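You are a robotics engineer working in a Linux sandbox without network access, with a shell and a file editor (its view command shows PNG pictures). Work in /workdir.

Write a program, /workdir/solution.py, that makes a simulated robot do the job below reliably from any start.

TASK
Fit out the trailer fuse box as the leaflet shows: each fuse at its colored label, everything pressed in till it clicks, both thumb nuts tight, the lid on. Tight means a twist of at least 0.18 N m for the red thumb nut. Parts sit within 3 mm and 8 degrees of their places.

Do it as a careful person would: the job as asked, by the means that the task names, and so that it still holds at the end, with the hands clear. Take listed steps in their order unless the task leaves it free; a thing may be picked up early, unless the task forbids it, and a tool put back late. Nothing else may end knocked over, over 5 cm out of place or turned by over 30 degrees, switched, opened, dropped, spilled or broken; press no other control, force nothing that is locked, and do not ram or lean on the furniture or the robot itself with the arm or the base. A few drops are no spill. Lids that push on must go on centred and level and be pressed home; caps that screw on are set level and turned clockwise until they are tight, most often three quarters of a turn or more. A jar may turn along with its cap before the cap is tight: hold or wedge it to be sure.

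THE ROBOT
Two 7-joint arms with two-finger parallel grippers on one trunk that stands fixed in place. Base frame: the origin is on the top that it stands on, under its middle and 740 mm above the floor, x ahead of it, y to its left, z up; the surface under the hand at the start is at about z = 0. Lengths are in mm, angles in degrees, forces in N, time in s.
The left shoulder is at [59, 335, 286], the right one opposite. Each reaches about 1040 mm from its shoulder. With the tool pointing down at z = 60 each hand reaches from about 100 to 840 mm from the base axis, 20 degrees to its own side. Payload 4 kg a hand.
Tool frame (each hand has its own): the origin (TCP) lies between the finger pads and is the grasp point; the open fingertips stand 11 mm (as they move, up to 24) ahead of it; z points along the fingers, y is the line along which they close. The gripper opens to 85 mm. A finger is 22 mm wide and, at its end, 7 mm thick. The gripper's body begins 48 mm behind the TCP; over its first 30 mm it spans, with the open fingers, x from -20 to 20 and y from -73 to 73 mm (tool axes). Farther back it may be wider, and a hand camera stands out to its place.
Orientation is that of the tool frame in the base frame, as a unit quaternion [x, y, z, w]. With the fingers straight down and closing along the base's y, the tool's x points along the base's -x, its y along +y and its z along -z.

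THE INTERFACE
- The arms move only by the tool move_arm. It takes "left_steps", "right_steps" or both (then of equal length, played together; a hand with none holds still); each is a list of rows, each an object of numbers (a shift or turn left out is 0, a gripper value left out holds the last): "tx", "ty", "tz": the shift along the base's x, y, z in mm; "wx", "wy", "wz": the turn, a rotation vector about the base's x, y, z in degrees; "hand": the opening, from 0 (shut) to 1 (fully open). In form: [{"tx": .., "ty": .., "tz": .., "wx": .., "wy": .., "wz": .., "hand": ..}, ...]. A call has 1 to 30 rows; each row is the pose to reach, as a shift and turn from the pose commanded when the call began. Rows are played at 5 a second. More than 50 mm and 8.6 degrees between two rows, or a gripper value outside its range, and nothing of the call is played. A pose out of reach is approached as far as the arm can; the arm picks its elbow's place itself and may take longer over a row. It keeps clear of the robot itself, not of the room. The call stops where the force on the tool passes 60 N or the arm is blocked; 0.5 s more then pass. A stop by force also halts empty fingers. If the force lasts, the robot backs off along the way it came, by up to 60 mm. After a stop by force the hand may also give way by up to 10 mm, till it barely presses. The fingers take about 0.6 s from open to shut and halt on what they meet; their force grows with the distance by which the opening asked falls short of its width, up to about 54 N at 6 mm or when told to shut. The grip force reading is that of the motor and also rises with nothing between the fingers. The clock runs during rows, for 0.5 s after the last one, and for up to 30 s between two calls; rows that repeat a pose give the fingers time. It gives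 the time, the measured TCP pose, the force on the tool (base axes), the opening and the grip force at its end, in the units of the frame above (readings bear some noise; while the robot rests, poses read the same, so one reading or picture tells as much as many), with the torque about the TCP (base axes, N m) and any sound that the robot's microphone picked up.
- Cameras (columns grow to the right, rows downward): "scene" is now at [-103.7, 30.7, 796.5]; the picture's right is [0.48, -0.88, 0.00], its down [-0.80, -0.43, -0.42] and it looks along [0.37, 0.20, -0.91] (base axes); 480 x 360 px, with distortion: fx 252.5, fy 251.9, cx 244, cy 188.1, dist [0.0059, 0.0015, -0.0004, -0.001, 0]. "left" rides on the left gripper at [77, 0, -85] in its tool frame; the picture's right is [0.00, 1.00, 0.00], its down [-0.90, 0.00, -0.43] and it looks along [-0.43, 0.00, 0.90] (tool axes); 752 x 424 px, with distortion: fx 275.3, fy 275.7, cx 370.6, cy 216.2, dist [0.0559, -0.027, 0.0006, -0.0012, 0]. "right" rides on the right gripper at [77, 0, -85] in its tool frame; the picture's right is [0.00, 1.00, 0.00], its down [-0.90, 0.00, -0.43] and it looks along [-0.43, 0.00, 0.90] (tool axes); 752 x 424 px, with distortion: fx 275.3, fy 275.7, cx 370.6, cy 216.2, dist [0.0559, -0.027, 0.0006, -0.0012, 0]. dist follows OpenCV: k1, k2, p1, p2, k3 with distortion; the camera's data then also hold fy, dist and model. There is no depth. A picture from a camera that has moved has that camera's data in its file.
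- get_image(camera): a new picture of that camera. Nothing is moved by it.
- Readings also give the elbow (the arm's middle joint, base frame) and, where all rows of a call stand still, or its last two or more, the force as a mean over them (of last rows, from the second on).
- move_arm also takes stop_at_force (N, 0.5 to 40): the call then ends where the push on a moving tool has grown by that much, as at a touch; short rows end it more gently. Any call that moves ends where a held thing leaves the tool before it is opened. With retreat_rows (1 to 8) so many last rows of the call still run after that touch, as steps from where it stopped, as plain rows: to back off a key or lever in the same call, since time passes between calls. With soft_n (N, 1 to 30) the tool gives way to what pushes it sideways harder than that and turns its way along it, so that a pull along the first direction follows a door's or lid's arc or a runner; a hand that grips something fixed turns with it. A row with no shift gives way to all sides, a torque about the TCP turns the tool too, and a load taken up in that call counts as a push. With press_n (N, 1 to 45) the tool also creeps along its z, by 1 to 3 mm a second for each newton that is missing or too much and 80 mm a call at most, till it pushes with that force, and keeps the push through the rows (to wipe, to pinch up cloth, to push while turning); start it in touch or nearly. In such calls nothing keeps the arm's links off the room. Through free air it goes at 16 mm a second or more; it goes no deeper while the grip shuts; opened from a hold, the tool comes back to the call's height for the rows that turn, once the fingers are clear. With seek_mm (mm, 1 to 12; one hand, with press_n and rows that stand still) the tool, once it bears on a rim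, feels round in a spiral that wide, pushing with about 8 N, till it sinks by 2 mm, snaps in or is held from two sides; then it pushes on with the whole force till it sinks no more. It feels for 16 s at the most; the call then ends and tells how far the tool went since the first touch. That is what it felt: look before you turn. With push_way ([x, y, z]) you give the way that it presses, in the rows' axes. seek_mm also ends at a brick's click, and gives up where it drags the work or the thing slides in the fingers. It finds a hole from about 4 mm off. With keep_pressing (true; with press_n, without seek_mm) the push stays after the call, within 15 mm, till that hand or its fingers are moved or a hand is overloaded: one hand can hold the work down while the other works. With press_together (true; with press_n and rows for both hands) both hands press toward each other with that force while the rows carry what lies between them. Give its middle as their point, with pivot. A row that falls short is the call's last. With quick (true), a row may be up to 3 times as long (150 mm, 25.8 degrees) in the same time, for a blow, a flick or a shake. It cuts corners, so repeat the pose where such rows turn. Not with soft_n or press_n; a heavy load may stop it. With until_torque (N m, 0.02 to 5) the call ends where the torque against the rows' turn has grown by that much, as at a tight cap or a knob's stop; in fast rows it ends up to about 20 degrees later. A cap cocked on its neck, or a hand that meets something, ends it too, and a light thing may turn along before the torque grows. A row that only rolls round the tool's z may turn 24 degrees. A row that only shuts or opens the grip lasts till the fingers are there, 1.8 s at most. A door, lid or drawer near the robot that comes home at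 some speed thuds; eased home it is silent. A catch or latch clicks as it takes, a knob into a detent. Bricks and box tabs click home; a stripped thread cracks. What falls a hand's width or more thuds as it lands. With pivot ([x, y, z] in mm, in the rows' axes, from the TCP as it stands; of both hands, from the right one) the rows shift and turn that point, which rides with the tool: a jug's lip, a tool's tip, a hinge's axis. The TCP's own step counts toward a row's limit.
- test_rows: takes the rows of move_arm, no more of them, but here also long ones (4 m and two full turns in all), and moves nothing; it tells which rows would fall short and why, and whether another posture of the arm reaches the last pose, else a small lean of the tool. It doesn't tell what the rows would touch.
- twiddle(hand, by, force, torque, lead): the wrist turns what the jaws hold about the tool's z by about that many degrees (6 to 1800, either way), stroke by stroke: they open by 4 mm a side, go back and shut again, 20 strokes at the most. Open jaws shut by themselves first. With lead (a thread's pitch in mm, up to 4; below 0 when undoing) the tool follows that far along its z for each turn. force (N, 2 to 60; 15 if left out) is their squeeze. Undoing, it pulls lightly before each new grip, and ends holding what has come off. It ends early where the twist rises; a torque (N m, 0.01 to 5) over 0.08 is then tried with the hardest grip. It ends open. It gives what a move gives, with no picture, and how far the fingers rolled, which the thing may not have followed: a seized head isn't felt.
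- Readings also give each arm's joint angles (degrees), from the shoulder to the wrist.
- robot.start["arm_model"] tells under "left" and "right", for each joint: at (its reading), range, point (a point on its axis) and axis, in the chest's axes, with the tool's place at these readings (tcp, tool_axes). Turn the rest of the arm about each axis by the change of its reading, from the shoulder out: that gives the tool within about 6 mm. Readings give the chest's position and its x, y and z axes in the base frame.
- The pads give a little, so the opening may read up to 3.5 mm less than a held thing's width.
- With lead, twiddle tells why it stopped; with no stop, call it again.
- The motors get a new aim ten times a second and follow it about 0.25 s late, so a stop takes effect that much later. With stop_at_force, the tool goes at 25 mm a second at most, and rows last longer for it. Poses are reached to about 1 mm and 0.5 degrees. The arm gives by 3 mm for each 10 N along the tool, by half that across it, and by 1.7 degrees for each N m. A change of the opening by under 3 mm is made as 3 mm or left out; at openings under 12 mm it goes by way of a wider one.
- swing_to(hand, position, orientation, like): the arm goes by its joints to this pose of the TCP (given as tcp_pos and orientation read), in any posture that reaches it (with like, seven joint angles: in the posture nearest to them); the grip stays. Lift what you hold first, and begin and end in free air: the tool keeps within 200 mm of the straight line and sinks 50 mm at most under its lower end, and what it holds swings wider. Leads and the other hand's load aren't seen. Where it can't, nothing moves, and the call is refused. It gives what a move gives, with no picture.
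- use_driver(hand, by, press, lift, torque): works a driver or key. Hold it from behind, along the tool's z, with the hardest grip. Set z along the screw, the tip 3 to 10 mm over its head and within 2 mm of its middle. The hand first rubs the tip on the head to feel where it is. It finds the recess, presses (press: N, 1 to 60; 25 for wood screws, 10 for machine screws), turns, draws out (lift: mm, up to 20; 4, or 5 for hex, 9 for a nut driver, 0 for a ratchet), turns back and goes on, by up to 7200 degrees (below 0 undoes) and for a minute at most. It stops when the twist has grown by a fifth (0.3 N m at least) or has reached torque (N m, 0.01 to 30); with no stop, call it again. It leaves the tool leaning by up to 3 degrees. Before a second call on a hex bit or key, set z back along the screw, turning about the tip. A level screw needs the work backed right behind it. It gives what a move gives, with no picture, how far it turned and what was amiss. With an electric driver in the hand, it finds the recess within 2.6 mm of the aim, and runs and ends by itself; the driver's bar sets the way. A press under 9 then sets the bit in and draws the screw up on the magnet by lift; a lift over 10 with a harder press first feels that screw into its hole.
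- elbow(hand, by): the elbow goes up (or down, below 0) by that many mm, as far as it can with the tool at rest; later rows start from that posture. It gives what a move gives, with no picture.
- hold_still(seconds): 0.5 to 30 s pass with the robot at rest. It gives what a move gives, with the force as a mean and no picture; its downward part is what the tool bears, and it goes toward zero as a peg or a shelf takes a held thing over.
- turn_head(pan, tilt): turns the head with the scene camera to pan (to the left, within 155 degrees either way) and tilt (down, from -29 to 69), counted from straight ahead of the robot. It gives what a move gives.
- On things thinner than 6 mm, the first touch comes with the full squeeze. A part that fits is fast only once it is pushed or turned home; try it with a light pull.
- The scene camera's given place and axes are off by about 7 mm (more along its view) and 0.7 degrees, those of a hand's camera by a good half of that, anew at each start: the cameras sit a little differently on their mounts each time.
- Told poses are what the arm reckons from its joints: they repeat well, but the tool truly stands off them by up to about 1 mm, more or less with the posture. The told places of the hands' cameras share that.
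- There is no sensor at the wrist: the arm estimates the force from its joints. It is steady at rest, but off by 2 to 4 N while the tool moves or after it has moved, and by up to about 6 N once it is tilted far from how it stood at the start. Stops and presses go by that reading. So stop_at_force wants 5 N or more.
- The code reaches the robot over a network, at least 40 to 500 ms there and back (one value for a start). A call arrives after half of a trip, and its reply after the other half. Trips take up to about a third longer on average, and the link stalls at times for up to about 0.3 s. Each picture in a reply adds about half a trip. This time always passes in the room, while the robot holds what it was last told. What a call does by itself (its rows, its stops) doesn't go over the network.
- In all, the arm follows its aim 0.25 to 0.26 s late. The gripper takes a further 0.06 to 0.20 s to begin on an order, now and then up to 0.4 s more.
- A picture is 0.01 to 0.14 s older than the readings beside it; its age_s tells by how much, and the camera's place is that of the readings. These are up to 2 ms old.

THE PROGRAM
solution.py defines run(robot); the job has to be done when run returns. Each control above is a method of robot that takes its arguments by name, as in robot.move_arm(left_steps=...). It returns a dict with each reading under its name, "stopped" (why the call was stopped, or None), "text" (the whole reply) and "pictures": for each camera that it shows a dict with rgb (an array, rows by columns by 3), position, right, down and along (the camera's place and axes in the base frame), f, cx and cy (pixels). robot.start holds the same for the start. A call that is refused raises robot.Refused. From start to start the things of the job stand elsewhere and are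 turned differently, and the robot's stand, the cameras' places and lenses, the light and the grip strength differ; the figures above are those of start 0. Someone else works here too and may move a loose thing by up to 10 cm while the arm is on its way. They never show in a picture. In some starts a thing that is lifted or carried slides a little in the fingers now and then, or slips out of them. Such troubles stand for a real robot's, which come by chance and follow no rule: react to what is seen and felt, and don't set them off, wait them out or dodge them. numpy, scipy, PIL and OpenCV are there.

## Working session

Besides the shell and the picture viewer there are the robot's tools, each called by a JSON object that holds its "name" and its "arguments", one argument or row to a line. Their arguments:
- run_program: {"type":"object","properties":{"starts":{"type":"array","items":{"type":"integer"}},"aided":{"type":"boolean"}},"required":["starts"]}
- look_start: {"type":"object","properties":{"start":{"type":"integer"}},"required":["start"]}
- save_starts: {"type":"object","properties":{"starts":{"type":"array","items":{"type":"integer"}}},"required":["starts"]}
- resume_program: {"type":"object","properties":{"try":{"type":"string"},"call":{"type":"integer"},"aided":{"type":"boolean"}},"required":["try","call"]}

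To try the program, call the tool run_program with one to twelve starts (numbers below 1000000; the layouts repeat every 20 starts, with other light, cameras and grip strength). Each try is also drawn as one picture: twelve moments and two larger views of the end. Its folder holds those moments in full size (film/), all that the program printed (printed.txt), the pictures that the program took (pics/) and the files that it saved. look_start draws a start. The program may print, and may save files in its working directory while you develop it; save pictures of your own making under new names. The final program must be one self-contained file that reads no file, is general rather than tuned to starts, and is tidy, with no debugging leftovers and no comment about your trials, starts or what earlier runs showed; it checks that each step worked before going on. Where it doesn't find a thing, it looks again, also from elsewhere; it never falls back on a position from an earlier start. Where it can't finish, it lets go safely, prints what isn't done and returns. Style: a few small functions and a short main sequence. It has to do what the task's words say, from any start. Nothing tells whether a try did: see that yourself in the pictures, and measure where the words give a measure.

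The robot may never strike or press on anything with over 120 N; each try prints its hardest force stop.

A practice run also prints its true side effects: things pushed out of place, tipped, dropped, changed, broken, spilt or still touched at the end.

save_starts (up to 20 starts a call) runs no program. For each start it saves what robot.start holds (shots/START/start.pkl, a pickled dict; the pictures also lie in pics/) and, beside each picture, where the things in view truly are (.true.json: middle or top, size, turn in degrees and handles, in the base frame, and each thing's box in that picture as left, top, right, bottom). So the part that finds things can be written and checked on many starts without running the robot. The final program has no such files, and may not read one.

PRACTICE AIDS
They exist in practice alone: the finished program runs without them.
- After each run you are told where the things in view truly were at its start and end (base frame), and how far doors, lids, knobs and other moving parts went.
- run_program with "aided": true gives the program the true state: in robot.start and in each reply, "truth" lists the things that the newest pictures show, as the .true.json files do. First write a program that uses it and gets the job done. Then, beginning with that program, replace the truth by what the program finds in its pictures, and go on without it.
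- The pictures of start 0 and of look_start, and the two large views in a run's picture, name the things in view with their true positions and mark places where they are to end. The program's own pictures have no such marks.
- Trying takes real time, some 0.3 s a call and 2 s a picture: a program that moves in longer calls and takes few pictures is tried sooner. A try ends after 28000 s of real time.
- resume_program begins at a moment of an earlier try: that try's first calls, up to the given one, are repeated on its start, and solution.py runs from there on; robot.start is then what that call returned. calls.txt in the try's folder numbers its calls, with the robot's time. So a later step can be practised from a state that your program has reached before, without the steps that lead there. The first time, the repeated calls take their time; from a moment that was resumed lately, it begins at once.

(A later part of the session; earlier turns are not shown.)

```bash
cd /workdir && cat src/e_find.py src/g_job.py
```

```text
# ---------------------------------------------------------------- finding the things

NEEDED = Counter([kind for kind, _ in SOCKETS + HOLDERS] + ["main fuse", "nut", "nut", "lid"])
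GLIMPSE, CLOSE_LOOK, STILL_THERE = .15, .28, .15


def survey(bench, x=330):
    """Pictures of the whole table from high up."""
    views = []
    for arm in sorted(bench.arms, key=lambda arm: abs(arm.pose[1, 3])):
        outward = np.sign(SHOULDER[arm.side][1])
        for y, yaw in ((150, 90), (150, -90), (450, -90), (450, 90)):
            with suppress(Trouble):
                travel(bench, arm, flat(x, y * outward, yaw * outward, 380) @ DOWN, FULL_OPENING)
                views.append(arm.look())
        park(bench, arm)
    return views


def balance_colours(camera, views):
    """Takes the grey of the table as the camera's white."""
    points = grid_points(0)[::7]
    points = points[(abs(points[:, :2] - (280, 100)) < (220, 450)).all(1)]
    colours = np.concatenate([sample(v.rgb, v.project(points[v.sees(points)])[None])[0] for v in views if v.camera is camera]) + np.float32(1)
    camera.cast = np.median(colours / colours.mean(1, keepdims=True), 0)
    View.layer.cache_clear()


def measure_box(arm, views, box):
    """The box as this arm sees it; its camera's offset is fitted along with it."""
    views = [view for view in views if view.camera is arm.camera and view.sees(apply(box, BOX.edges[:, :3])).mean() > .4]
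    guides = [climb(BOX, [view], box, (4, 4, 3, 0, 0, 1), (4, 3, 2, 2, 1, 1), 50)[1] for view in views]
    return fit_edges(BOX, views, box, arm.camera, guides)


def place_leaflet(bench, box):
    rows = [np.array([box @ flat(x, y, yaw) @ LEAFLET_LEAN for x, y in product(np.r_[180:330:8, 100:180:8], np.r_[0:160:10, -160:0:10])])
            for yaw in range(-24, 25, 3)]
    leaflet = np.concatenate(rows)[np.argmax([likeness(LEAFLET, bench.views, poses, 3) for poses in rows])]
    bench.fixtures[LEAFLET_AND_STAND] = climb(LEAFLET, bench.views, leaflet, (4, 4, 0, 0, 0, 1), (3, 2, 2))[1]


def place_box(bench):
    """Finds the box and calibrates both hands' cameras on it."""
    for x in (330, 250, 420):
        bench.views += survey(bench, x)
        for arm in bench.arms:
            balance_colours(arm.camera, bench.views)
        box, quality = rough_place(bench.views, BOX.solids, 22, range(0, 360, 3))
        if quality > .55:
            break
    else:
        raise Trouble("the fuse box is not in sight")
    place_leaflet(bench, box)
    for arm in bench.arms:
        bench.views += look_round(bench, apply(box, (0, -30, 0)), 165, arms=[arm])
        arm.box, arm.camera.doubt = measure_box(arm, bench.views, box), 2
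    if norm(np.ravel(difference(*(arm.box for arm in bench.arms)))) > 4:
        raise Trouble("the two hands don't agree on the place of the fuse box")
    bench.fixtures[BOX] = bench.fixtures[CABLE] = arm.box
    place_leaflet(bench, arm.box)


def place_rack(bench):
    """Finds the rack and looks at it from close by; returns these views."""
    box = bench.fixtures[BOX]
    rack = rough_place(bench.views, RACK.solids[:3], 22, heading_of(box) + np.arange(-42, 43, 3), box[:2, 3], 600, (.3, 2, 2))[0]
    rack = max((climb(RACK, bench.views, rack @ turn(z=yaw), (8, 8, 0, 0, 0, 2), (4, 3, 2, 2, 1), 60) for yaw in (-10, 0, 10)), key=itemgetter(0))[1]
    views = look_round(bench, apply(rack, (-30, 0, 0)), 165)
    bench.fixtures[RACK] = climb(RACK, views, rack, (1.5, 1.5, 0, 0, 0, .5), (2, 2, 1, 1, 1), 60)[1]
    bench.ground = height_map([(shape, bench.fixtures[shape]) for shape in (BOX, CABLE, RACK)])
    return views


def stock_rack(bench, views):
    """Notes the parts that stand at their places in the rack."""
    for kinds, x, y in RACK_PLACES:
        place, fits = bench.fixtures[RACK] @ shift(x, y, 22), []
        for kind in kinds:
            score, pose = climb(BODIES.get(SHAPES[kind], SHAPES[kind]), best_views(views, place[:3, 3]), place, (1, 1, 0, 0, 0, 1), (2, 1, 1), 40)
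            fits.append((score - .13 * (kind == "breaker"), Part(kind, pose, measured=True)))
        score, part = max(fits, key=itemgetter(0))
        if score > .11:
            bench.parts.append(part)


def best_views(views, spot):
    around = spot + 20 * np.array([(1, 0, 0), (-1, 0, 0), (0, 1, 0), (0, -1, 0)])
    return sorted((view for view in views if view.sees(around).all()), key=lambda view: norm(view.pose[:3, 3] - spot))[:3]


def is_open(bench, spot):
    """Whether a spot near the box might hold a part that isn't known yet."""
    taken = [(shape, pose) for shape, pose in bench.fixtures.items() if shape is not RACK] + [(part.shape, part.pose) for part in bench.parts]
    return (norm(apply(inv(bench.fixtures[BOX]), spot) - (0, -130, 0)) < 560
            and all(shape.gap(np.r_[spot, 0][None], pose) > 2 for shape, pose in taken))


def likely_spots(bench, views, kind, near):
    """Where the views may show a part of this kind, the likeliest first. A flasher that stands on its head shows white only."""
    paints, box = {"teal": 1, "white": .25} if kind == "flasher" else {SHAPES[kind].solids[0].paint: 1}, bench.fixtures[BOX]
    heights = cv2.dilate(bench.ground[::GRID_STEP, ::GRID_STEP], np.ones((5, 5))) + (7 if kind in FUSES else 17)
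    focus, span, blanks = (apply(box, (0, -280, 0)), 3000, bench.blanks[kind]) if near is None else (near, 600, [])
    rated = [(norm((spot - focus)[:2]) / span - weight * strength, spot) for paint, weight in paints.items()
             for strength, spot in patches(views, paint, heights, [(solid, box) for solid in BOX.solids if solid.paint == paint != "mirror"])]
    return [spot for _, spot in sorted(rated, key=itemgetter(0))
            if is_open(bench, spot) and best_views(views, spot) and all(norm((spot - blank)[:2]) > 20 for blank in blanks)]


def take_stock(bench, views, kind, near=None, least=GLIMPSE):
    """Notes the likeliest places of the parts of a kind that are still missing; fresh views, near a spot, also overrule earlier guesses."""
    missing = NEEDED[kind] - sum(part.kind == kind and (near is None or part.measured) for part in bench.parts)
    if missing > 0 and kind == "lid":
        pose, quality = rough_place(views, SHAPES[kind].solids, 60, range(0, 180, 5), weights=(1, 6, 6))
        bench.parts += [Part(kind, pose)] * bool(quality > .3)
    elif missing > 0:
        spots = likely_spots(bench, views, kind, near)[:missing + (6 if near is None else 2)]
        fits = [(*recognise(kind, best_views(views, spot), spot, bench.ground), spot) for spot in spots]
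        for score, pose, spot in sorted(fits, key=lambda fit: fit[1][2, 3] / 300 - fit[0]):
            part = Part(kind, pose)
            if missing and score > least and is_open(bench, part.middle):
                bench.parts.append(part)
                missing -= 1
            elif missing and near is None:
                bench.blanks[kind].append(spot)


def measure(bench, part, views):
    """Fits a part anew to close views of its place; forgets it if it isn't there."""
    if part.kind == "lid":
        score, pose = climb(part.shape, views, part.pose, (8, 8, 0, 0, 0, 4), (4, 4, 3, 3, 2, 2, 1, 1))
    else:
        score, pose = recognise(part.kind, views, part.middle, bench.ground)
    if score > CLOSE_LOOK / (2 if part.kind == "lid" else 1):
        part.pose, part.measured = pose, True
    else:
        bench.forget(part)


def measure_around(bench, spot, views):
    for part in bench.loose():
        if not part.measured and norm(part.middle - spot) < 70:
            measure(bench, part, views)


def examine(bench, part):
    """Looks at a part and its neighbours from close by, and there also for more of its kind. One out of all view is forgotten."""
    spot = part.middle
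    try:
        views = look_round(bench, spot, 175 if part.kind == "lid" else 112)
    except Trouble:
        return bench.forget(part)
    measure_around(bench, spot, views)
    take_stock(bench, views, part.kind, spot, CLOSE_LOOK)
    measure_around(bench, spot, views)


def find(bench, kind):
    """A loose part of a kind, measured from close by. Looks again, and from elsewhere, if none is known."""
    for x in (330, 230, 430, None):
        for _ in range(4):
            if not bench.loose(kind):
                take_stock(bench, bench.views, kind)
            for part in sorted(bench.loose(kind), key=lambda part: not part.measured)[:1]:
                if not part.measured:
                    examine(bench, part)
                if part.measured:
                    return part
        if x:
            bench.views, bench.blanks = survey(bench, x), defaultdict(list)
    raise Trouble(f"no {kind} is to be found")


def get_bearings(bench):
    """Finds the box, the leaflet, the rack and the loose parts."""
    bench.parts, bench.views = [], []
    place_box(bench)
    views = place_rack(bench)
    stock_rack(bench, views)
    bench.views += views
    for kind in sorted(NEEDED, key=lambda kind: kind == "relay"):
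        take_stock(bench, bench.views, kind)


# ---------------------------------------------------------------- the job

TRIES = 8
LIGHT_PUSH, FEELING_PUSH, FIRM_PUSH = 8, 22, 52
EMPTY = -6
NUT_TORQUE = .5
SEARCH = [(0, 0), (-1.4, 0), (1.4, 0), (0, -2), (0, 2), (-2.8, 0), (2.8, 0)]
RING = np.array([(0, 0), (0, -1.1), (0, 1.1), (-1, -.6), (-1, .6), (1, -.6), (1, .6)])


def bring(bench, kind, seats):
    """Fetches a part and holds it closely over its seat; returns the arm and the seat."""
    bench.begun = None
    arm = fetch(bench, kind, seats)
    seat = arm.box @ seat_options(bench, arm, arm.grip, seats)[0][1]
    park(bench, bench.other(arm))
    travel(bench, arm, shift(z=60 if kind == "lid" else 35) @ seat @ arm.grip.pose)
    if not still_holds(arm):
        raise Trouble("it slipped out of the fingers")
    if kind == "flasher":
        check_roll(arm)
    arm.move(shift(z=15) @ seat @ arm.grip.pose, stop_at_force=12, rest=1)
    arm.clicked, bench.begun = False, Part(kind, seat, measured=True, fitted=True)
    return arm, seat


def height_over(arm, seat):
    return arm.carried[2, 3] - seat[2, 3]


def press(arm, seat, force):
    """Pushes down in small steps until the part clicks or meets the force; high over its seat, less is enough to tell that it is caught.

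    Under load the arm also tilts and gives way sideways, so each step steers the tool back to its aim. The aim follows what guides the part."""
    idle, aim = arm.reading("force"), seat @ arm.grip.pose
    for _ in range(60):
        push, height = arm.reading("force") - idle, height_over(arm, seat)
        if arm.clicked or height < EMPTY or push[2] > (force if height < 10 else min(force, FEELING_PUSH)):
            break
        aim = displaced(aim, .1 * (push - push.clip(-3, 3)))
        move, rotation = difference(arm.measured(), aim)
        if arm.move(displaced(arm.pose, (*(move + .15 * push)[:2], -1.5), .7 * rotation), rest=1):
            break
    arm.relax()


def tap(arm, start, seat, offset, force):
    """Unless it has clicked, lifts the held part and presses it down at an offset from its seat; returns how high it ends up."""
    aim = seat @ shift(*offset)
    if not arm.clicked:
        if height_over(arm, seat) < 8 and arm.move(shift(z=15) @ start, stop_at_force=40):
            raise Trouble("it sticks")
        arm.move(displaced(start, (aim - seat)[:3, 3]), step=8, rest=1)
        press(arm, aim, force)
    if not still_holds(arm):
        raise Trouble("it slipped out of the fingers")
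    return height_over(arm, seat)


def insert(arm, seat, force):
    """Presses the held part into the opening of its seat, feeling round for it. One that catches on the rim is tried again where it sinks deepest."""
    start = shift(z=1) @ arm.pose
    if all(tap(arm, start, seat, offset, force) > 7 for offset in SEARCH) and not arm.clicked:
        raise Trouble("it doesn't go in")
    if force == FIRM_PUSH and height_over(arm, seat) > 1.5:
        ring = (inv(seat) @ arm.carried)[:2, 3] + RING
        tap(arm, start, seat, min(ring, key=lambda offset: tap(arm, start, seat, offset, FEELING_PUSH)), force)


def left_behind(bench):
    """Whether an earlier try may have lost or left its part at the seat."""
    return bench.begun and not any(arm.held for arm in bench.arms)


def reach_for(bench, part, choice):
    """Takes a hand over a part in its seat, ready for one of a choice of grips; returns the arm, the grip and the opening."""
    bench.parts = [other for other in bench.parts if other.fitted or norm(other.middle - part.middle) > 25]
    for _, arm, grip, opening in pick_options(bench, part, choice, -2):
        part.tried += (grip,)
        with suppress(Trouble):
            park(bench, bench.other(arm))
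            travel(bench, arm, part.pose @ grip.pose @ shift(z=-HOVER), grip.width if grip.use == "push" else opening)
            return arm, grip, opening
    raise Trouble("no hand gets at it")


def push_home(bench, part):
    """Pushes on the top of a part that may have stayed in its seat; returns whether it clicked. If it sticks, it is pulled out to be taken anew."""
    arm, arm.grip, _ = reach_for(bench, part, pushing_grips(part.kind))
    arm.move(shift(z=15) @ part.pose @ arm.grip.pose, stop_at_force=12, rest=1)
    arm.clicked = False
    press(arm, part.pose, FIRM_PUSH)
    if arm.clicked or height_over(arm, part.pose) < EMPTY:
        return arm.clicked
    arm, grip, opening = reach_for(bench, part, fitting_grips(part.kind))
    grasp(arm, replace(part, pose=shift(z=4) @ part.pose, fitted=False), replace(grip, use="shift"), opening)
    for _ in range(12):
        arm.go(shift(z=4) @ arm.pose, rest=1)
    return False


def leave(bench, arm, part):
    """Lets go of a part that is in its place."""
    bench.parts.append(part)
    with suppress(Trouble):
        let_go(arm)


def plug_in(bench, kind, place, height=35):
    """Fits a part that clicks. If an earlier try has lost or left it at its seat, it is first looked for there by touch."""
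    if left_behind(bench) and push_home(bench, bench.begun):
        bench.parts.append(bench.begun)
        return
    arm, seat = bring(bench, kind, [flat(*place, yaw, height) for yaw in ((0,) if kind in ("relay", "flasher") else (0, 180))])
    insert(arm, seat, FIRM_PUSH)
    if not arm.clicked:
        let_go(arm)
        raise Trouble("it doesn't click")
    leave(bench, arm, bench.begun)


def lay_main_fuse(bench):
    arm, seat = bring(bench, "main fuse", [flat(0, STUDS[0][1], yaw, 30) for yaw in (90, -90)])
    insert(arm, seat, LIGHT_PUSH)
    part = Part("main fuse", seat)
    leave(bench, arm, part)
    confirm(bench, arm, part)
    part.measured = part.fitted = True


def tighten(arm, seat):
    """Twiddles a nut down, in strokes that keep the wrist off its limits; returns whether its twist has stopped the wrist twice in a row."""
    stance, tight = seat @ fitting_grips("nut")[0].pose, 0
    stance = stance @ turn(z=-(posture(arm.side, stance) * JOINT_SIGNS[arm.side])[6])
    for stroke in [60] + [170] * 24:
        stopped = str(arm.note(arm.robot.twiddle(hand=arm.side, by=stroke, torque=NUT_TORQUE, lead=.25)))
        tight = tight + 1 if "twist" in stopped else 0
        arm.relax()
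        if tight == 2 or "nothing" in stopped:
            break
        arm.move(opening=48, rest=2)
        arm.move(stance, stance @ turn(z=-85), rest=1)
    return tight == 2


def screw_on(bench, stud):
    """Sets a nut on a stud and tightens it. If an earlier try has lost or left one there, the fingers first feel for that."""
    if left_behind(bench):
        arm, grip, _ = reach_for(bench, bench.begun, fitting_grips("nut"))
        seat, bench.begun = bench.begun.pose, None
        arm.move(seat @ grip.pose, stop_at_force=12, rest=1)
    else:
        arm, seat = bring(bench, "nut", [flat(*stud, yaw, 39.3) for yaw in range(0, 360, 45)])
        insert(arm, seat, LIGHT_PUSH)
        if height_over(arm, seat) > 1.2:
            arm.move(rest=2, press_n=LIGHT_PUSH, seek_mm=4)
            arm.relax()
    if not tighten(arm, seat):
        raise Trouble("it didn't get tight")
    leave(bench, arm, Part("nut", shift(z=-7.3) @ seat, measured=True, fitted=True))


def steps():
    """The steps in the leaflet's order: name, function and its arguments."""
    return ([("finding the things", get_bearings)]
            + [(f"{kind} at {place}", plug_in, kind, place) for kind, place in SOCKETS + HOLDERS]
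            + [("main fuse", lay_main_fuse)]
            + [(f"thumb nut at {stud}", screw_on, stud) for stud in STUDS]
            + [("lid", plug_in, "lid", (0, 0), 12)])


def attempt(bench, name, step, *arguments):
    """Tries a step several times; returns whether it was done."""
    bench.begun = None
    for _ in range(TRIES):
        try:
            step(bench, *arguments)
            return True
        except (Trouble, bench.robot.Refused) as trouble:
            print(f"{name}: {trouble}")
            for _ in range(3):
                with suppress(Trouble):
                    recover(bench)
                    break
    return False


def withdraw(bench):
    """Lays down what the hands still hold and takes them out of the way."""
    for arm in bench.arms:
        with suppress(Trouble):
            if arm.held:
                set_down(bench, arm, [])
            park(bench, arm)


def run(robot):
    bench, todo = Bench(robot), steps()
    while todo and attempt(bench, *todo[0]):
        todo.pop(0)
    withdraw(bench)
    print("Not done: " + "; ".join(step[0] for step in todo) if todo else "The fuse box is fitted out.")
```

```bash
cd /workdir && cat src/f_handle.py
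```

```text
# ---------------------------------------------------------------- picking up, handing over, setting down

SLID = .05
AXES = np.eye(3)


@dataclass(eq=False)
class Grip:
    """A pose of the tool in a part's frame. It serves to "fit" the part, to "hand over", to "push" it home or only to "shift" it."""
    use: str
    pose: np.ndarray
    width: float
    cost: float = 0


def make_grips(use, closing, approach, tips, width, cost=0):
    """The two grips, half a turn apart, that put the middle of the fingertips at a point."""
    pose = shift(*np.subtract(tips, finger_tips(width) * np.array(approach)))
    pose[:3, :3] = np.transpose([np.cross(closing, approach), closing, approach])
    return [Grip(use, pose @ turn(z=roll), width, cost) for roll in (0, 180)]


def all_round(found):
    return [replace(grip, pose=turn(z=roll) @ grip.pose) for roll in range(0, 360, 45) for grip in found]


@lru_cache(None)
def fitting_grips(kind):
    """Grips by the top of a part, straight or a little tilted."""
    axis, tips, width = {"relay": (1, 13, 28), "flasher": (1, 16, 28), "breaker": (0, 13, 9), "main fuse": (0, 2, 22), "nut": (0, 6, 26.2),
                         "lid": (0, 61, 14)}.get(kind, (0, 8.5, 9))
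    found = [grip for tilt in (0, 15, -15, 28, -28)
             for grip in make_grips("fit", AXES[axis], -turn(*AXES[axis] * tilt)[:3, 2], (0, 0, tips + abs(tilt) / 7), width, abs(tilt) / 5)]
    return all_round(found[:1]) if kind == "nut" else found


@lru_cache(None)
def passing_grips(kind):
    """Grips from the side or from below that leave the top of a part free for the other hand."""
    shape, (x, y, z), found = SHAPES[kind], AXES, []
    if kind == "nut":
        found = all_round(make_grips("hand over", y, x, (5, 0, 10), 26.2, 3) + make_grips("hand over", x, z, (0, 0, 15), 26.2, 3)[:1])
    elif kind == "main fuse":
        for sign in (1, -1):
            found += make_grips("hand over", y, sign * x, (sign * 5, 0, 15), 28, 3) + make_grips("hand over", x, z, (0, sign * 28, 8), 18, 3)
    elif kind != "lid":
        for axis, sign, depth in product((1,), (1, -1), (3.5, 2)) if kind in FUSES else product((0, 1), (1, -1), (7, 2)):
            approach = sign * AXES[1 - axis]
            tips = shape.middle * AXES[axis] + depth * approach + (0, 0, 0 if kind == "relay" and axis else 2.5)
            found += make_grips("hand over", AXES[axis], approach, tips, 2 * shape.half[axis], 3 + 2 * (depth < 3))
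    return found


@lru_cache(None)
def shifting_grips(kind):
    """Grips from all sides, also shallow ones and off the middle, that get a part out of an awkward place."""
    shape, found = SHAPES[kind], []
    for axis, angle, depth, aside in product(range(3), range(0, 360, 15), (7, 3.5, 1, -1.5), (0, 9, -9)):
        closing = AXES[axis]
        approach = turn(*closing * angle)[:3, :3] @ np.roll(closing, 1)
        across = np.cross(closing, approach)
        tips = (0, 0, shape.top / 2) + depth * approach + aside * across
        points = shape.edges[:, :3] - tips
        span = points[(points @ approach < 0) & (abs(points @ across) < 11.5), axis]
        if span.size and np.ptp(span) < 50:
            found += make_grips("shift", closing, approach, tips + closing * (span.min() + span.max()) / 2, np.ptp(span),
                                abs(aside) / 4 - depth / 2 + (axis == 2))
    return found


@lru_cache(None)
def pushing_grips(kind):
    """Ways to set the fingertips on the top of a part; on a breaker they keep beside its button."""
    top = (0, 0, SHAPES[kind].top - 3 * (kind == "breaker"))
    return make_grips("push", (0, 1, 0), (0, 0, -1), top, 14) + make_grips("push", (1, 0, 0), (0, 0, -1), top, 0, 1) * (kind != "breaker")


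def pick_options(bench, part, choice, least):
    """The ways to take a part with a choice of grips and a least clearance: cost, arm, grip and opening, the best first."""
    options = []
    for arm, grip in product(bench.arms, choice):
        pose = part.pose @ grip.pose
        if pose[2, 2] > -.6:
            continue
        cost = grip.cost + strain(arm.side, pose) + 6 * (1 + pose[2, 2]) + norm(arm.pose[:2, 3] - pose[:2, 3]) / 800 + 3 * part.tried.count(grip)
        if (cost < np.inf and bench.room(arm, pose, grip.width, [part]) > least
                and bench.room(arm, pose @ shift(z=-HOVER), grip.width + 16, [part]) > 4):
            for slack in (16, 11, 7):
                room = min(bench.room(arm, shift(z=4) @ pose, grip.width + slack, [part]), 4)
                if min(room - .3, bench.room(arm, pose, grip.width + slack, [part])) > least:
                    options.append((cost + 1.5 * (4 - room) + (16 - slack) ** 2 / 19, arm, grip, grip.width + slack))
    return sorted(options, key=itemgetter(0))


def seat_options(bench, arm, grip, seats):
    """The seats (in the box's frame) that an arm can serve with a grip, each with its cost, the best first."""
    poses = [(arm.box @ seat @ grip.pose, seat) for seat in seats]
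    options = [(strain(arm.side, pose) + strain(arm.side, shift(z=40) @ pose), seat) for pose, seat in poses
               if bench.room(arm, shift(z=3) @ pose, grip.width + 6, bench.loose()) > (-2 if arm.held else 0)]
    return sorted((option for option in options if option[0] < np.inf), key=itemgetter(0))


def meeting_options(bench, giver, kind, grip, seats):
    """The ways to hand a part over: cost, the giver's tool pose and the taker's grip, the best first."""
    taker, options = bench.other(giver), []
    toward = np.sign(SHOULDER[taker.side][1])
    for other in [other for other in fitting_grips(kind) if not other.cost]:
        relative = inv(grip.pose) @ other.pose
        balls = [hand_balls(round(other.width + slack)) for slack in (0, HANDOVER_SLACK)]
        seat_costs = [cost for cost, _ in seat_options(bench, taker, other, seats)]
        if not seat_costs or min(hand_shape(round(grip.width)).gap(some, inv(relative)) for some in balls) < .5:
            continue
        for x, y, z, yaw in product((290, 350, 410), (0, 70, -70), (150, 210), (0, 20, -20)):
            for roll in (90, -90):
                pose = flat(x, y, yaw, z) @ turn(x=(45 if relative[2, 2] > -.7 else 90) * toward) @ DOWN @ turn(z=roll)
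                if (pose @ relative)[2, 2] < .3:
                    cost = strain(giver.side, pose) + strain(taker.side, pose @ relative) + strain(taker.side, pose @ relative @ shift(z=-HOVER))
                    options.append((cost + seat_costs[0] + z / 100 + abs(yaw) / 40 + abs(y) / 200, pose, other))
    for cost, pose, other in sorted(options, key=itemgetter(0)):
        taking = pose @ inv(grip.pose) @ other.pose
        if cost < np.inf and min(bench.gap(arm_balls(arm.side, at, 40), floor=66) for arm, at in ((giver, pose), (taker, taking))) > 14:
            yield cost, pose, other


def plan_pick(bench, part, seats):
    """The best way to take a part straight toward its seat, or None."""
    for _, arm, grip, opening in pick_options(bench, part, fitting_grips(part.kind) + passing_grips(part.kind), .2):
        if part.tried.count(grip) < 2 and (seat_options(bench, arm, grip, seats) if grip.use == "fit" else
                                           any(meeting_options(bench, arm, part.kind, grip, seats))):
            return arm, grip, opening


def plan_shift(bench, part):
    """The best way to take a part only to lay it down elsewhere, if need be with the fingers brushing something; or None."""
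    for least in (.2, -2):
        for _, arm, grip, opening in pick_options(bench, part, fitting_grips("lid") if part.kind == "lid" else shifting_grips(part.kind), least):
            return arm, grip, opening


def close_look(bench, arm):
    """A picture in which the hands hide only what is really behind them."""
    view = arm.look()
    view.blockers = [each.hand(each is not arm) for each in bench.arms if norm(each.pose[:3, 3] - arm.pose[:3, 3]) < 250]
    return view


def confirm(bench, arm, part):
    """Checks with one picture that a part is where it is thought to be; returns its exact pose."""
    shape = BODIES.get(part.shape, part.shape) if part.pose[2, 2] > .95 else part.shape
    score, pose = climb(shape, [close_look(bench, arm)], part.pose, (1, 1, 0, 0, 0, 1.5), (2, 1, 1, 1), 60)
    if (score < STILL_THERE / (2 if part.kind == "lid" else 1)
            or norm(apply(pose, shape.middle) - apply(part.pose, shape.middle)) > 4 + shape.top / 30):
        raise Trouble("it isn't where it should be")
    return part.pose if part.kind == "lid" else pose


def shut(arm, grip):
    """Shuts the fingers and returns the grip that they got: one that is somewhat off its width serves only to shift the part."""
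    arm.go(opening=0, rest=2)
    misfit = abs(arm.width - grip.width)
    if not still_holds(arm) or misfit > 4.5 and grip.use != "shift":
        raise Trouble("the fingers didn't get hold of it")
    return grip if misfit < 1.7 else replace(grip, use="shift")


def let_go(arm, back=HOVER, slack=9):
    arm.held = None
    arm.go(opening=arm.width + slack, rest=2)
    arm.go(arm.pose @ shift(z=-back))


def grasp(arm, part, grip, opening):
    """Goes in on a part from close over it and takes hold of it."""
    goal = part.pose @ grip.pose
    arm.go(goal @ shift(z=-HOVER), opening=opening, rest=1)
    if arm.move(goal, stop_at_force=12, rest=1) and norm(difference(goal, arm.pose)[0]) > 3:
        raise Trouble("the fingers met something on their way")
    grip = shut(arm, grip)
    actual = inv(part.pose) @ arm.measured()
    actual = actual @ shift(y=(inv(actual) @ grip.pose)[1, 3])
    actual[:3, :3] = grip.pose[:3, :3]
    arm.held, arm.grip = part, replace(grip, pose=actual)


def pick(bench, arm, part, grip, opening):
    """Lifts a part. After a miss it has just been examined anew, so the last check, from where it may be hidden, is left out."""
    part.tried += (grip,)
    park(bench, bench.other(arm))
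    travel(bench, arm, part.pose @ grip.pose @ shift(z=-HOVER), max(opening, 40))
    part.measured = False
    if len(part.tried) % 2:
        part.pose = confirm(bench, arm, part)
    grasp(arm, part, grip, opening)
    bench.forget(part)
    arm.go(shift(z=HOVER) @ arm.pose, step=25)


def still_holds(arm):
    return arm.width > 5


def check_hold(arm, views):
    """Looks whether the held part has slid between the pads, and if so, notes where it sits now."""
    if not still_holds(arm):
        raise Trouble("it slipped out of the fingers")
    tool, shape = arm.measured(), arm.held.shape
    expected, axes = arm.carried, np.kron(np.eye(2), tool[:3, :3].T)
    settled = climb(shape, views, expected, np.diag((.4, .4, .4, 0, 0, 0)) @ axes, (1, 1), 40)[0]
    starts = [displaced(expected, (0, 0, -drop)) for drop in (0, 5)]
    score, pose = max((climb(shape, views, start, np.diag((2, .4, 2, 0, 5, 0)) @ axes, (3, 2, 2, 1, 1, 1)) for start in starts), key=itemgetter(0))
    if score > settled + SLID and norm(shape.balls(pose) - shape.balls(expected), axis=1).max() > 3.5:
        arm.grip = replace(arm.grip, pose=inv(pose) @ tool)


def check_roll(arm):
    """Notes how far the round flasher has rolled between the pads, by the lower edge of its base against the dark socket."""
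    view, rolls = arm.look(), [flat(x, 0, roll) for x, roll in product(np.arange(-6, 6.1, .5), range(-35, 36))]
    front = 14 * np.sign((inv(arm.carried) @ view.pose)[0, 3])
    edge, brightness = view.project(np.linspace((front, -13, 0), (front, 13, 0), 14), arm.carried @ rolls), view.layer(.7)[..., 0]
    contrast = (sample(brightness, edge + (0, 1)) - sample(brightness, edge - (0, 1))).mean(1)
    arm.grip = replace(arm.grip, pose=turn(z=-heading_of(rolls[contrast.argmax()])) @ arm.grip.pose)


def hand_over(bench, giver, meeting, grip):
    """Lets the other hand take the part by its top."""
    taker, part = bench.other(giver), giver.held
    travel(bench, giver, meeting)
    travel(bench, taker, meeting @ inv(giver.grip.pose) @ grip.pose @ shift(z=-HOVER), 50)
    check_hold(giver, [close_look(bench, arm) for arm in bench.arms])
    goal = giver.carried @ grip.pose
    taker.go(goal @ shift(z=-30), opening=grip.width + HANDOVER_SLACK, rest=1)
    taker.go(goal, stop_at_force=12, rest=1)
    taker.held, taker.grip = part, shut(taker, grip)
    let_go(giver, slack=24)
    park(bench, giver)


def resting_poses(kind):
    """Poses, each with its cost, in which a part may be left on the table."""
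    if kind in FUSES:
        rests = [(0, turn(y=90)), (0, turn(y=-90)), (9, turn())]
    elif kind in ("relay", "flasher"):
        rests = [(0, turn(x=90)), (0, turn(x=-90)), (0, turn(y=90)), (9, turn())]
    else:
        rests = [(0, turn())] + [(9, turn(y=tilt)) for tilt in (90, -90, 180) if kind != "lid"]
    return [(cost, turn(z=yaw) @ rest @ shift(*-SHAPES[kind].middle)) for cost, rest in rests for yaw in range(0, 360, 30)]


def free_spots(bench, radius):
    """Places on the table with room all round them, the roomiest and handiest for both arms first."""
    rated = [(bench.gap(np.array([(*spot, 10, radius)]), floor=-200), spot) for spot in product(range(130, 520, 30), range(-300, 700, 30))]
    return [spot for gap, spot in sorted(rated, key=lambda one: norm(np.subtract(one[1], (300, 0))) - 8 * one[0]) if gap > 0]


def lowest(balls):
    return (balls[:, 2] - balls[:, 3]).min()


def laying_option(bench, arm, spot):
    """The best tool pose that lays the held part on a spot, as nearly at rest as the grip allows, and the part as it will lie; or None."""
    part, options = arm.held, []
    for (cost, rest), lean in product(resting_poses(part.kind), (0, 20, -20, 40, -40)):
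        pose = shift(*spot, 15) @ displaced(rest, (0, 0, 0), lean * (rest @ arm.grip.pose)[:3, 1]) @ arm.grip.pose
        if pose[2, 2] < -.55 and posture(arm.side, pose) is not None:
            pose = shift(z=1 - lowest(np.r_[part.shape.balls(pose @ inv(arm.grip.pose)), arm_balls(arm.side, pose, arm.width)])) @ pose
            options.append((cost + strain(arm.side, pose) + abs(lean) / 8 + 3 * (1 + pose[2, 2]), pose, rest))
    for cost, pose, rest in sorted(options, key=itemgetter(0))[:12]:
        if cost < np.inf and bench.room(arm, shift(z=5) @ pose, arm.width + 14) > 4 and route(bench, arm, shift(z=HOVER) @ pose):
            return pose, Part(part.kind, shift(*spot, -lowest(part.shape.balls(rest))) @ rest)


def set_down(bench, arm, seats):
    """Lays the held part on the table, if possible where it can be taken toward its seat."""
    spots = free_spots(bench, norm(arm.held.shape.half[:2]) + (10 if arm.held.kind == "lid" else 30))
    chosen = None
    for option in islice(filter(None, (laying_option(bench, arm, spot) for spot in spots[:120:4])), 10):
        chosen = chosen or option
        if not seats or plan_pick(bench, option[1], seats):
            chosen = option
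            break
    if not chosen:
        raise Trouble("there is no room to lay it down")
    travel(bench, arm, shift(z=HOVER) @ chosen[0])
    arm.move(chosen[0], stop_at_force=10)
    bench.parts.insert(0, chosen[1])
    let_go(arm, slack=14)


def take(bench, kind, seats):
    """Picks up a part of a kind, or else the neighbour that is in the way."""
    part = find(bench, kind)
    plan = plan_pick(bench, part, seats) or plan_shift(bench, part)
    if not plan:
        part = min(bench.loose(), key=lambda other: (other is part, norm(other.middle - part.middle)))
        if not part.measured:
            return examine(bench, part)
        plan = plan_shift(bench, part)
    if not plan:
        raise Trouble("no hand gets at it")
    pick(bench, plan[0], part, *plan[1:])


def fetch(bench, kind, seats):
    """Gets a part of a kind into a hand that can fit it; returns that arm."""
    for _ in range(10):
        arm = next((arm for arm in bench.arms if arm.held), None)
        use = arm and arm.held.kind == kind and arm.grip.use
        meeting = use == "hand over" and next(meeting_options(bench, arm, kind, arm.grip, seats), None)
        if not arm:
            take(bench, kind, seats)
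        elif use == "fit" and seat_options(bench, arm, arm.grip, seats):
            return arm
        elif meeting:
            hand_over(bench, arm, *meeting[1:])
        else:
            set_down(bench, arm, use and seats)
    raise Trouble("it doesn't come to lie well")


def recover(bench):
    """After a trouble: backs the hands off and looks for what they have lost. A part that gives trouble twice gets a new grip."""
    for arm in sorted(bench.arms, key=lambda arm: arm.held is not None):
        arm.relax()
        if arm.held:
            arm.move(opening=0, rest=2)
        if arm.held and still_holds(arm) and not arm.move(shift(z=max(1, LOWEST_WAY - arm.pose[2, 3])) @ arm.pose, stop_at_force=40):
            arm.held.troubles += 1
            arm.grip = replace(arm.grip, use=arm.grip.use if arm.held.troubles % 2 else "shift")
        elif arm.held or arm.pose[2, 3] < 320:
            lost, spot = arm.held, arm.pose[:3, 3] * (1, 1, 0)
            let_go(arm)
            if lost:
                take_stock(bench, look_round(bench, spot, 230), lost.kind, spot)
```

```bash
cd /workdir && cat dbg.py cfg.py tmp/cfg_flip.py tmp/cfg_r.py build.sh dev/dl.py tmp/t3.py
```

```text
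# ======== debugging harness (never part of the final program)
import sys,pickle,time,os,traceback,json,io,glob
np.set_printoptions(precision=1,suppress=True,linewidth=200)
TOL=.06; STEP0=None; RESUME=None; ONLY=None; LOGF=None; NOW=dict(n=0,clock=0,truth=[],tag='')
def log(*a):
    if LOGF: print(*a,file=LOGF)
def xy(p): return '(%.1f,%.1f,%.1f y%.0f t%.0f)'%(*p[:3,3],heading_of(p),np.degrees(np.arccos(np.clip(p[2,2],-1,1))))
def kind_of(t):
    for k in ('main fuse','nut','lid','flasher','relay','breaker','red','orange','yellow','green','blue'):
        if k in t['name']: return k
def versus(kind,pose):
    c=apply(pose,SHAPES[kind].middle); ts=[t for t in NOW['truth'] or [] if kind_of(t)==kind]
    if not ts: return 'est %s no truth'%c
    t=min(ts,key=lambda t:norm(c-t['centre']))
    return 'est %s y%.0f t%.0f | err %s true y%s t%s'%(c.round().astype(int),heading_of(pose),np.degrees(np.arccos(np.clip(pose[2,2],-1,1))),c-t['centre'],t.get('yaw'),t.get('tilt'))
class Proxy:
    def __init__(s,robot): s._r=robot; s.start=robot.start; s.Refused=robot.Refused
    def __getattr__(s,name):
        f=getattr(s._r,name)
        def call(**k):
            NOW['n']+=1
            try: r=f(**k)
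            except s.Refused as e:
                log('   #%d %s REFUSED %s'%(NOW['n'],name,str(e)[:150])); raise
            if r.get('truth'): NOW['truth']=r['truth']
            if 'clock' in r:
                NOW['clock']=r['clock']
                for side in ('left','right'):
                    if side+'_steps' in k or k.get('hand')==side:
                        opt={a:b for a,b in k.items() if a not in('left_steps','right_steps','hand','position','orientation','like','push_way','soft_n','torque','lead','by')}
                        log('   #%d %.0fs %s %s n%d %s ->'%(NOW['n'],r['clock'],name[:5],side[0],len(k.get(side+'_steps',[])),opt or ''),np.array(r[side+'_tcp_pos']),'F',np.array(r[side+'_force']),*(['M',np.array(r[side+'_moment']).round(2).tolist()] if abs(r[side+'_force'][2])>6 or name=='twiddle' else []),'w',r[side+'_gripper_width'],
                            ('STOP '+r['stopped'].split('hand): ')[-1][:60]) if r['stopped'] else '',('HEARD '+str(r['heard'])) if r.get('heard') else '',[l[:230] for l in r['text'].split('\n') if not l.startswith(('left','right','clock','chest','head','heard','stopped in','truth','stops so')) and ('press_n' in k or name=='twiddle')] or '')
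            return r
        return call
def registry():
    g=globals(); reg={k:v for k,v in g.items() if isinstance(v,Shape) or isinstance(v,type) and k in('Part','Bench','Arm','Camera','View','Grip','Shape','Solid')}
    reg.update({'S'+k:v for k,v in SHAPES.items()}); reg.update({'B'+k:BODIES[v] for k,v in SHAPES.items() if v in BODIES}); return reg
def dump(obj,f):
    names={id(v):k for k,v in registry().items()}
    class P(pickle.Pickler):
        def persistent_id(s,o):
            if isinstance(o,Proxy): return 'robot'
            if id(o) in names: return names[id(o)]
            if isinstance(o,np.ndarray) and id(o) in ARR: return ARR[id(o)][0]
            if isinstance(o,np.ndarray) and o.size>1e6: return 'ground'
    with open(f,'wb') as h: P(h).dump(obj)
ARR={}; SEEN=[]
def undump(f,robot=None):
    reg=registry(); reg['robot']=robot; reg['ground']=None; folder=os.path.dirname(f)
    class U(pickle.Unpickler):
        def persistent_load(s,k):
            if isinstance(k,str): return reg[k]
            if k[0]=='free': a=cv2.imdecode(np.frombuffer(k[1],np.uint8),0)
            else:
                p='%s/v_%04d.bin'%k[1]; a=cv2.imdecode(np.fromfile(p,np.uint8),1) if os.path.exists(p) else np.full((424,752,3),128,np.uint8)
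            ARR[id(a)]=(k,a); return a
    o=U(open(f,'rb')).load()
    b=o.get('bench') if isinstance(o,dict) else None
    if b and isinstance(b.blanks,list): b.blanks=defaultdict(list,{k:list(b.blanks) for k in SHAPES})
    if b and not hasattr(b,'begun'): b.begun=None
    if b and RACK in b.fixtures: b.ground=height_map([(k,b.fixtures[k]) for k in (BOX,CABLE,RACK)])
    return o
def _look(self):
    pic=self.robot.get_image(camera=self.side)['pictures'][self.side]; v=View(pic,self.camera,self.measured(),self.width); v.n=NOW['n']; v.truth=NOW['truth']; v.tool=self.measured(); v.opening=self.width; v.side=self.side
    for k in [k for k,(_,a) in ARR.items() if sys.getrefcount(a)<=3]: del ARR[k]
    ARR[id(v.rgb)]=(('rgb',(os.getcwd(),len(SEEN)),self.side,v.lens.tolist(),list(pic['dist'])),v.rgb); ARR[id(v.free)]=(('free',cv2.imencode('.png',v.free)[1].tobytes()),v.free)
    cv2.imencode('.png',v.rgb)[1].tofile('v_%04d.bin'%len(SEEN)); SEEN.append(0); log('   #%d look %s'%(v.n,self.side)); return v
Arm.look=_look
def wrap(name,after=None,before=None,save=False):
    f=globals().get(name)
    if not f: return
    def g(*a,**k):
        if before: log(' >',name,before(*a,**k))
        if save and LOGF: dump(dict(bench=BENCH[0],args=a,truth=NOW['truth']),'a_%04d_%s.pk'%(NOW['n'],name))
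        try: r=f(*a,**k)
        except Trouble as t: log(' !',name,t); raise
        if after: log(' <',name,after(r,*a,**k))
        return r
    globals()[name]=g
BENCH=[None]; FAILS=[]; MAXFAIL=1
def held(arm): return '%s %s grip %s '%(arm.side,arm.grip.use,arm.grip.pose[:3,3])+versus(arm.held.kind,arm.measured()@inv(arm.grip.pose)) if arm.held else 'nothing held'
wrap('place_box',lambda r,b:[xy(a.box) for a in b.arms])
wrap('place_rack',lambda r,b:xy(b.fixtures[RACK]))
wrap('get_bearings',lambda r,b:''.join('\n      %s %s m%d'%(p.kind,xy(p.pose),p.measured) for p in b.parts))
wrap('take_stock',lambda r,b,v,k,*a,**kw:(k,[xy(p.pose) for p in b.loose(k)]),save=True)
wrap('measure',lambda r,b,p,v:(p.kind,p in b.parts,versus(p.kind,p.pose)),save=True)
wrap('recognise',lambda r,k,*a,**kw:(k,'%.2f'%r[0],xy(r[1])))
wrap('plan_shift',lambda r,b,p:r and (r[0].side,r[1].use,r[1].width,r[2],xy(p.pose@r[1].pose)),save=True)
wrap('plan_pick',lambda r,b,p,s:r and (r[0].side,r[1].use,r[2],xy(p.pose@r[1].pose)),save=True)
wrap('still_there',lambda r,*a:r if r is None or np.ndim(r)==0 else xy(r),save=True)
wrap('pick',lambda r,b,a,*x:held(a))
wrap('check_hold',lambda r,a,*v,**k:held(a),save=True)
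wrap('check_roll',lambda r,a:held(a),save=True)
wrap('confirm',lambda r,b,a,p:xy(r),save=False)
wrap('hand_over',None,lambda *a:'')
wrap('travel',None,lambda b,a,g,o=None:(a.side,xy(g)))
for name in ('set_down','recover','examine','survey','tighten','push_home'): wrap(name,lambda r,*a,**k:r if isinstance(r,(bool,np.bool_,float)) else '',lambda *a,**k:'')
_press=press; VERBOSE=0
def press(arm,seat,force,*more):
    global LOGF
    keep,LOGF=LOGF,None; n=NOW['n']; idle=arm.reading('force'); m0=arm.reading('moment'); nt=Arm.note; top=[(idle*0,'')]
    def note(a,r):
        out=nt(a,r); f=a.reading('force')-idle
        if out or r.get('heard') or abs(f[2])>abs(top[-1][0][2]): top.append((f,(out or '').split('hand): ')[-1][:40]))
        if VERBOSE:
            t=''
            if VERBOSE>1 and a.held: a.robot.get_image(camera=a.side); t=versus(a.held.kind,a.carried).split('|')[1]
            print('     ',a.carried[:3,3]-seat[:3,3],'cmd',a.pose[:3,3]-a.measured()[:3,3],'rot',difference(seat,a.carried)[1],'F',f,'M',(a.reading('moment')-m0).round(2).tolist(),t,(out or '')[-70:],r.get('heard') or '',file=keep)
        return out
    Arm.note=note
    try: _press(arm,seat,force,*more)
    finally: LOGF=keep; Arm.note=nt
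    log(' < press #%d n%d'%(NOW['n'],NOW['n']-n),arm.clicked,arm.carried[:3,3]-seat[:3,3],'F',max((f for f,_ in top),key=lambda f:f[2]),*['STOP '+w for _,w in top if w],arm.reply.get('heard') or '')
_bring=bring
def bring(bench,kind,seats):
    arm,seat=_bring(bench,kind,seats)
    if PEEK:
        v=close_look(bench,arm); log(' < peek',held(arm),'seat y%.0f'%heading_of(seat))
    return arm,seat
PEEK=True
def run(robot):
    global LOGF,RESUME,ONLY
    LOGF=open("log.txt","a",buffering=1); robot=Proxy(robot); t0=time.process_time(); first=-1
    if RESUME and '*' in RESUME:
        hit=[(os.path.dirname(f),int(l.split()[1])) for f in glob.glob('/workdir/runs/'+RESUME+'/log.txt') for l in open(f) if l.startswith('STEP') and abs(float(l.split()[-3])-robot.start['clock'])<TOL and (not STEP0 or int(l.split()[1])==STEP0)]
        RESUME='%s/ck_%02d.pk'%hit[0]; log('RESUME',RESUME)
        if isinstance(ONLY,int): ONLY=list(range(hit[0][1],hit[0][1]+ONLY))
    if RESUME:
        ck=undump(RESUME,robot); bench=ck['bench']; first=ck['step']; NOW.update(ck['now'])
        for a in bench.arms: a.clicked=False; a.reply=robot.start if 'clock' in robot.start else a.reply; a.pose=a.pose if norm(difference(a.pose,a.measured())[0])<3 else a.measured()
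    else: bench=Bench(robot); [setattr(a,'reply',{k:v for k,v in a.reply.items() if k!='pictures'}) for a in bench.arms]
    BENCH[0]=bench
    try:
        for i,step in enumerate(steps(),-1):
            if i<first or ONLY and i not in ONLY and i>=0: continue
            if i>=0: dump(dict(bench=bench,step=i,now=dict(NOW)),'ck_%02d.pk'%i)
            log('STEP',i,step[0],'call',NOW['n'],'clock',NOW['clock'],'cpu %.0f'%(time.process_time()-t0))
            if not attempt(bench,*step): bench.begun=None; print('Not done:',step[0]); log('NOT DONE'); FAILS.append(i)
            if len(FAILS)>=MAXFAIL: break
        withdraw(bench)
    except Exception:
        log(traceback.format_exc()); print(traceback.format_exc()[-600:])
    log('END call',NOW['n'],'clock',NOW['clock'],'cpu %.0f'%(time.process_time()-t0))
TRIES=5; MAXFAIL=2
TRIES=5; MAXFAIL=2; ONLY=[14,15,16]
def upset(bench,kind,how):
    """test set-up: leaves a part on its head or side on the table"""
    global LOGF
    keep,LOGF=LOGF,None
    seats=[flat(*STUDS[0],y,39.3) for y in range(0,360,45)] if kind=='nut' else [flat(0,-150,y,30) for y in (90,-90)]
    part=find(bench,kind); top=SHAPES[kind].top
    F=shift(z=top)@turn(y=180)
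    if how=='head':
        if kind=='nut': plan=plan_pick(bench,part,seats)
        else:
            gs=[replace(g,use='shift') for s in (1,-1) for g in make_grips('fit',AXES[0],-AXES[2],(0,s*28,.6),18)]
            plan=pick_options(bench,part,gs,-1)[0][1:]
        pick(bench,plan[0],part,*plan[1:]); arm=plan[0]
        arm.grip=replace(arm.grip,use='hand over',pose=inv(F)@arm.grip.pose)
        ch=globals()['check_hold']; globals()['check_hold']=lambda *a:None
        m=next(meeting_options(bench,arm,kind,arm.grip,seats)); hand_over(bench,arm,*m[1:]); globals()['check_hold']=ch
        set_down(bench,bench.other(arm),[])
    else:
        gs=[g for g in shifting_grips(kind) if abs(g.pose[2,2]+.707)<.01 and abs(g.pose[1,1])>.9 and 24<g.width<30] if kind=='nut' else [g for s in (1,-1) for g in make_grips('shift',AXES[1],turn(y=45*s)[:3,2]*-1,(0,0,11),28)]
        plan=pick_options(bench,part,gs,-3)[0][1:]; pick(bench,plan[0],part,*plan[1:])
        rp=globals()['resting_poses']; globals()['resting_poses']=lambda k:[(0,r) for c,r in rp(k) if abs(r[2,2])<.1]
        set_down(bench,plan[0],[]); globals()['resting_poses']=rp
    LOGF=keep
_gb=get_bearings
def get_bearings(bench):
    _gb(bench)
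    odd=int(os.getcwd()[-1])%2 if os.getcwd()[-1].isdigit() else int(robot_seed(bench))%2
    for kind,how in (('main fuse',('head','side')[odd]),('nut','head'),('nut','side')):
        try:
            aside=[p for p in bench.loose(kind) if not p.measured]; bench.parts=[p for p in bench.parts if p not in aside]
            for p in aside: p.fitted=True
            bench.parts+=aside; upset(bench,kind,how); log('UPSET',kind,how)
        except Exception as e: LOGF or globals().update(LOGF=open('log.txt','a',buffering=1)); log('UPSET failed',kind,how,traceback.format_exc()[-300:]); recover(bench)
        for p in aside: p.fitted=False
    for a in bench.arms: park(bench,a)
def robot_seed(bench): return bench.fixtures[BOX][1,3]<0
TRIES=5; MAXFAIL=1; ONLY=[0,1,2,3]
cd /workdir; cat src/[a-z]_*.py > core.py; cat core.py $1 > solution.py
import sys,glob,os; sys.path.insert(0,'/workdir')
exec(open('/workdir/core.py').read()+open('/workdir/dbg.py').read().split('def _look')[0])
exec('def show'+open('/workdir/dev/lib.py').read().split('def show')[1].split('import os')[0])
def get(run,pat,i=0):
    fs=sorted(glob.glob('/workdir/runs/%s/%s*'%(run,pat))); o=undump(fs[i]); NOW['truth']=o.get('truth'); return o
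def pics(run): return [f for f in sorted(glob.glob('/workdir/runs/%s/pics/*.png'%run),key=lambda f:int(f.split('/')[-1].split('_')[0])) if '/000_' not in f]
exec(open('/workdir/dev/dl.py').read())
fs=sorted(glob.glob('/workdir/runs/044_start111/a_*measure.pk')); ims=[]
for f in fs:
    o=undump(f); b,part,views=o['args']
    if part.kind=='relay' and norm(part.middle[:2]-(285,165))<30:
        s,pose=recognise('relay',views,part.middle,b.ground); print(f[-18:],round(s,2),xy(pose),[round(likeness(part.shape,[v],pose[None],1)[0],2) for v in views],'pen',BOX.gap(part.shape.balls(pose),b.fixtures[BOX]).round(1))
        ims+=[show(v,[(part.shape,pose)],3,part.middle,300,.5) for v in views]
mont(ims[:6],3)
```

```bash
cd /workdir && nproc && free -g | head -2 && df -h . | tail -1 && for r in runs/0[2-4]*; do n=$(ls $r/a_*measure.pk 2>/dev/null | wc -l); v=$(ls $r/v_*.bin 2>/dev/null | wc -l); [ $n -gt 0 ] && echo -n "$(basename $r):$n/$v "; done; echo; sed -n '/^def show/,/^import os/p' dev/lib.py
```

```text
2
               total        used        free      shared  buff/cache   available
Mem:               3           0           3           0           0           3
/dev/vda        252G  6.7G   75G   9% /
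020_start12:3/54 020_start9:9/71 021_start1:9/97 021_start11:13/121 021_start19:12/110 021_start2:10/100 021_start3:14/188 021_start4:12/177 021_start7:12/108 021_start8:14/126 022_start11:1/8 023_start3:1/79 025_start0:9/97 025_start10:10/101 025_start12:7/87 025_start13:9/98 025_start4:16/194 025_start5:14/121 025_start8:13/115 025_start9:11/105 027_start4:1/8 028_start4:1/12 029_start4:1/11 030_start4:1/9 031_start4:1/9 033_start4:1/7 034_start4:1/7 035_start4:3/24 036_start11:12/108 036_start14:11/104 036_start15:13/117 036_start16:8/90 036_start17:12/106 036_start18:12/106 036_start3:16/125 036_start4:6/84 041_start20:10/108 041_start21:10/101 041_start22:11/104 041_start25:15/124 041_start26:12/110 041_start27:13/115 041_start28:15/125 041_start29:14/121 041_start30:7/87 041_start37:13/110 042_start22:1/27 042_start29:1/27 044_start111:7/61 
def show(view,items,k=2,crop=None,size=150,gamma=.75):
    im=cv2.resize((255*(view.rgb[:,:,::-1]/255)**gamma).astype(np.uint8),None,fx=k,fy=k,interpolation=cv2.INTER_CUBIC)
    for shape,pose in items:
        pts=view.outline(shape,pose)[0]
        for u in (view.project(pts,pose)+.5)*k-.5: im[int(round(u[1])):int(round(u[1]))+1+(k<3),int(round(u[0])):int(round(u[0]))+1+(k<3)]=(255,0,255)
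    if crop is not None:
        m=np.clip(((view.project([crop])[0]+.5)*k).astype(int),0,np.array(im.shape[1::-1])); im=cv2.copyMakeBorder(im,size,size,size,size,0)[m[1]+size//2:m[1]+size//2+size,m[0]+size//2:m[0]+size//2+size]
    return im[::-1,::-1]
def mont(ims,cols,f='/workdir/tmp/m.png'):
    ims=list(ims)
    while len(ims)%cols: ims.append(np.zeros_like(ims[0]))
    cv2.imwrite(f,np.vstack([np.hstack(ims[i:i+cols]) for i in range(0,len(ims),cols)]))
import os
```

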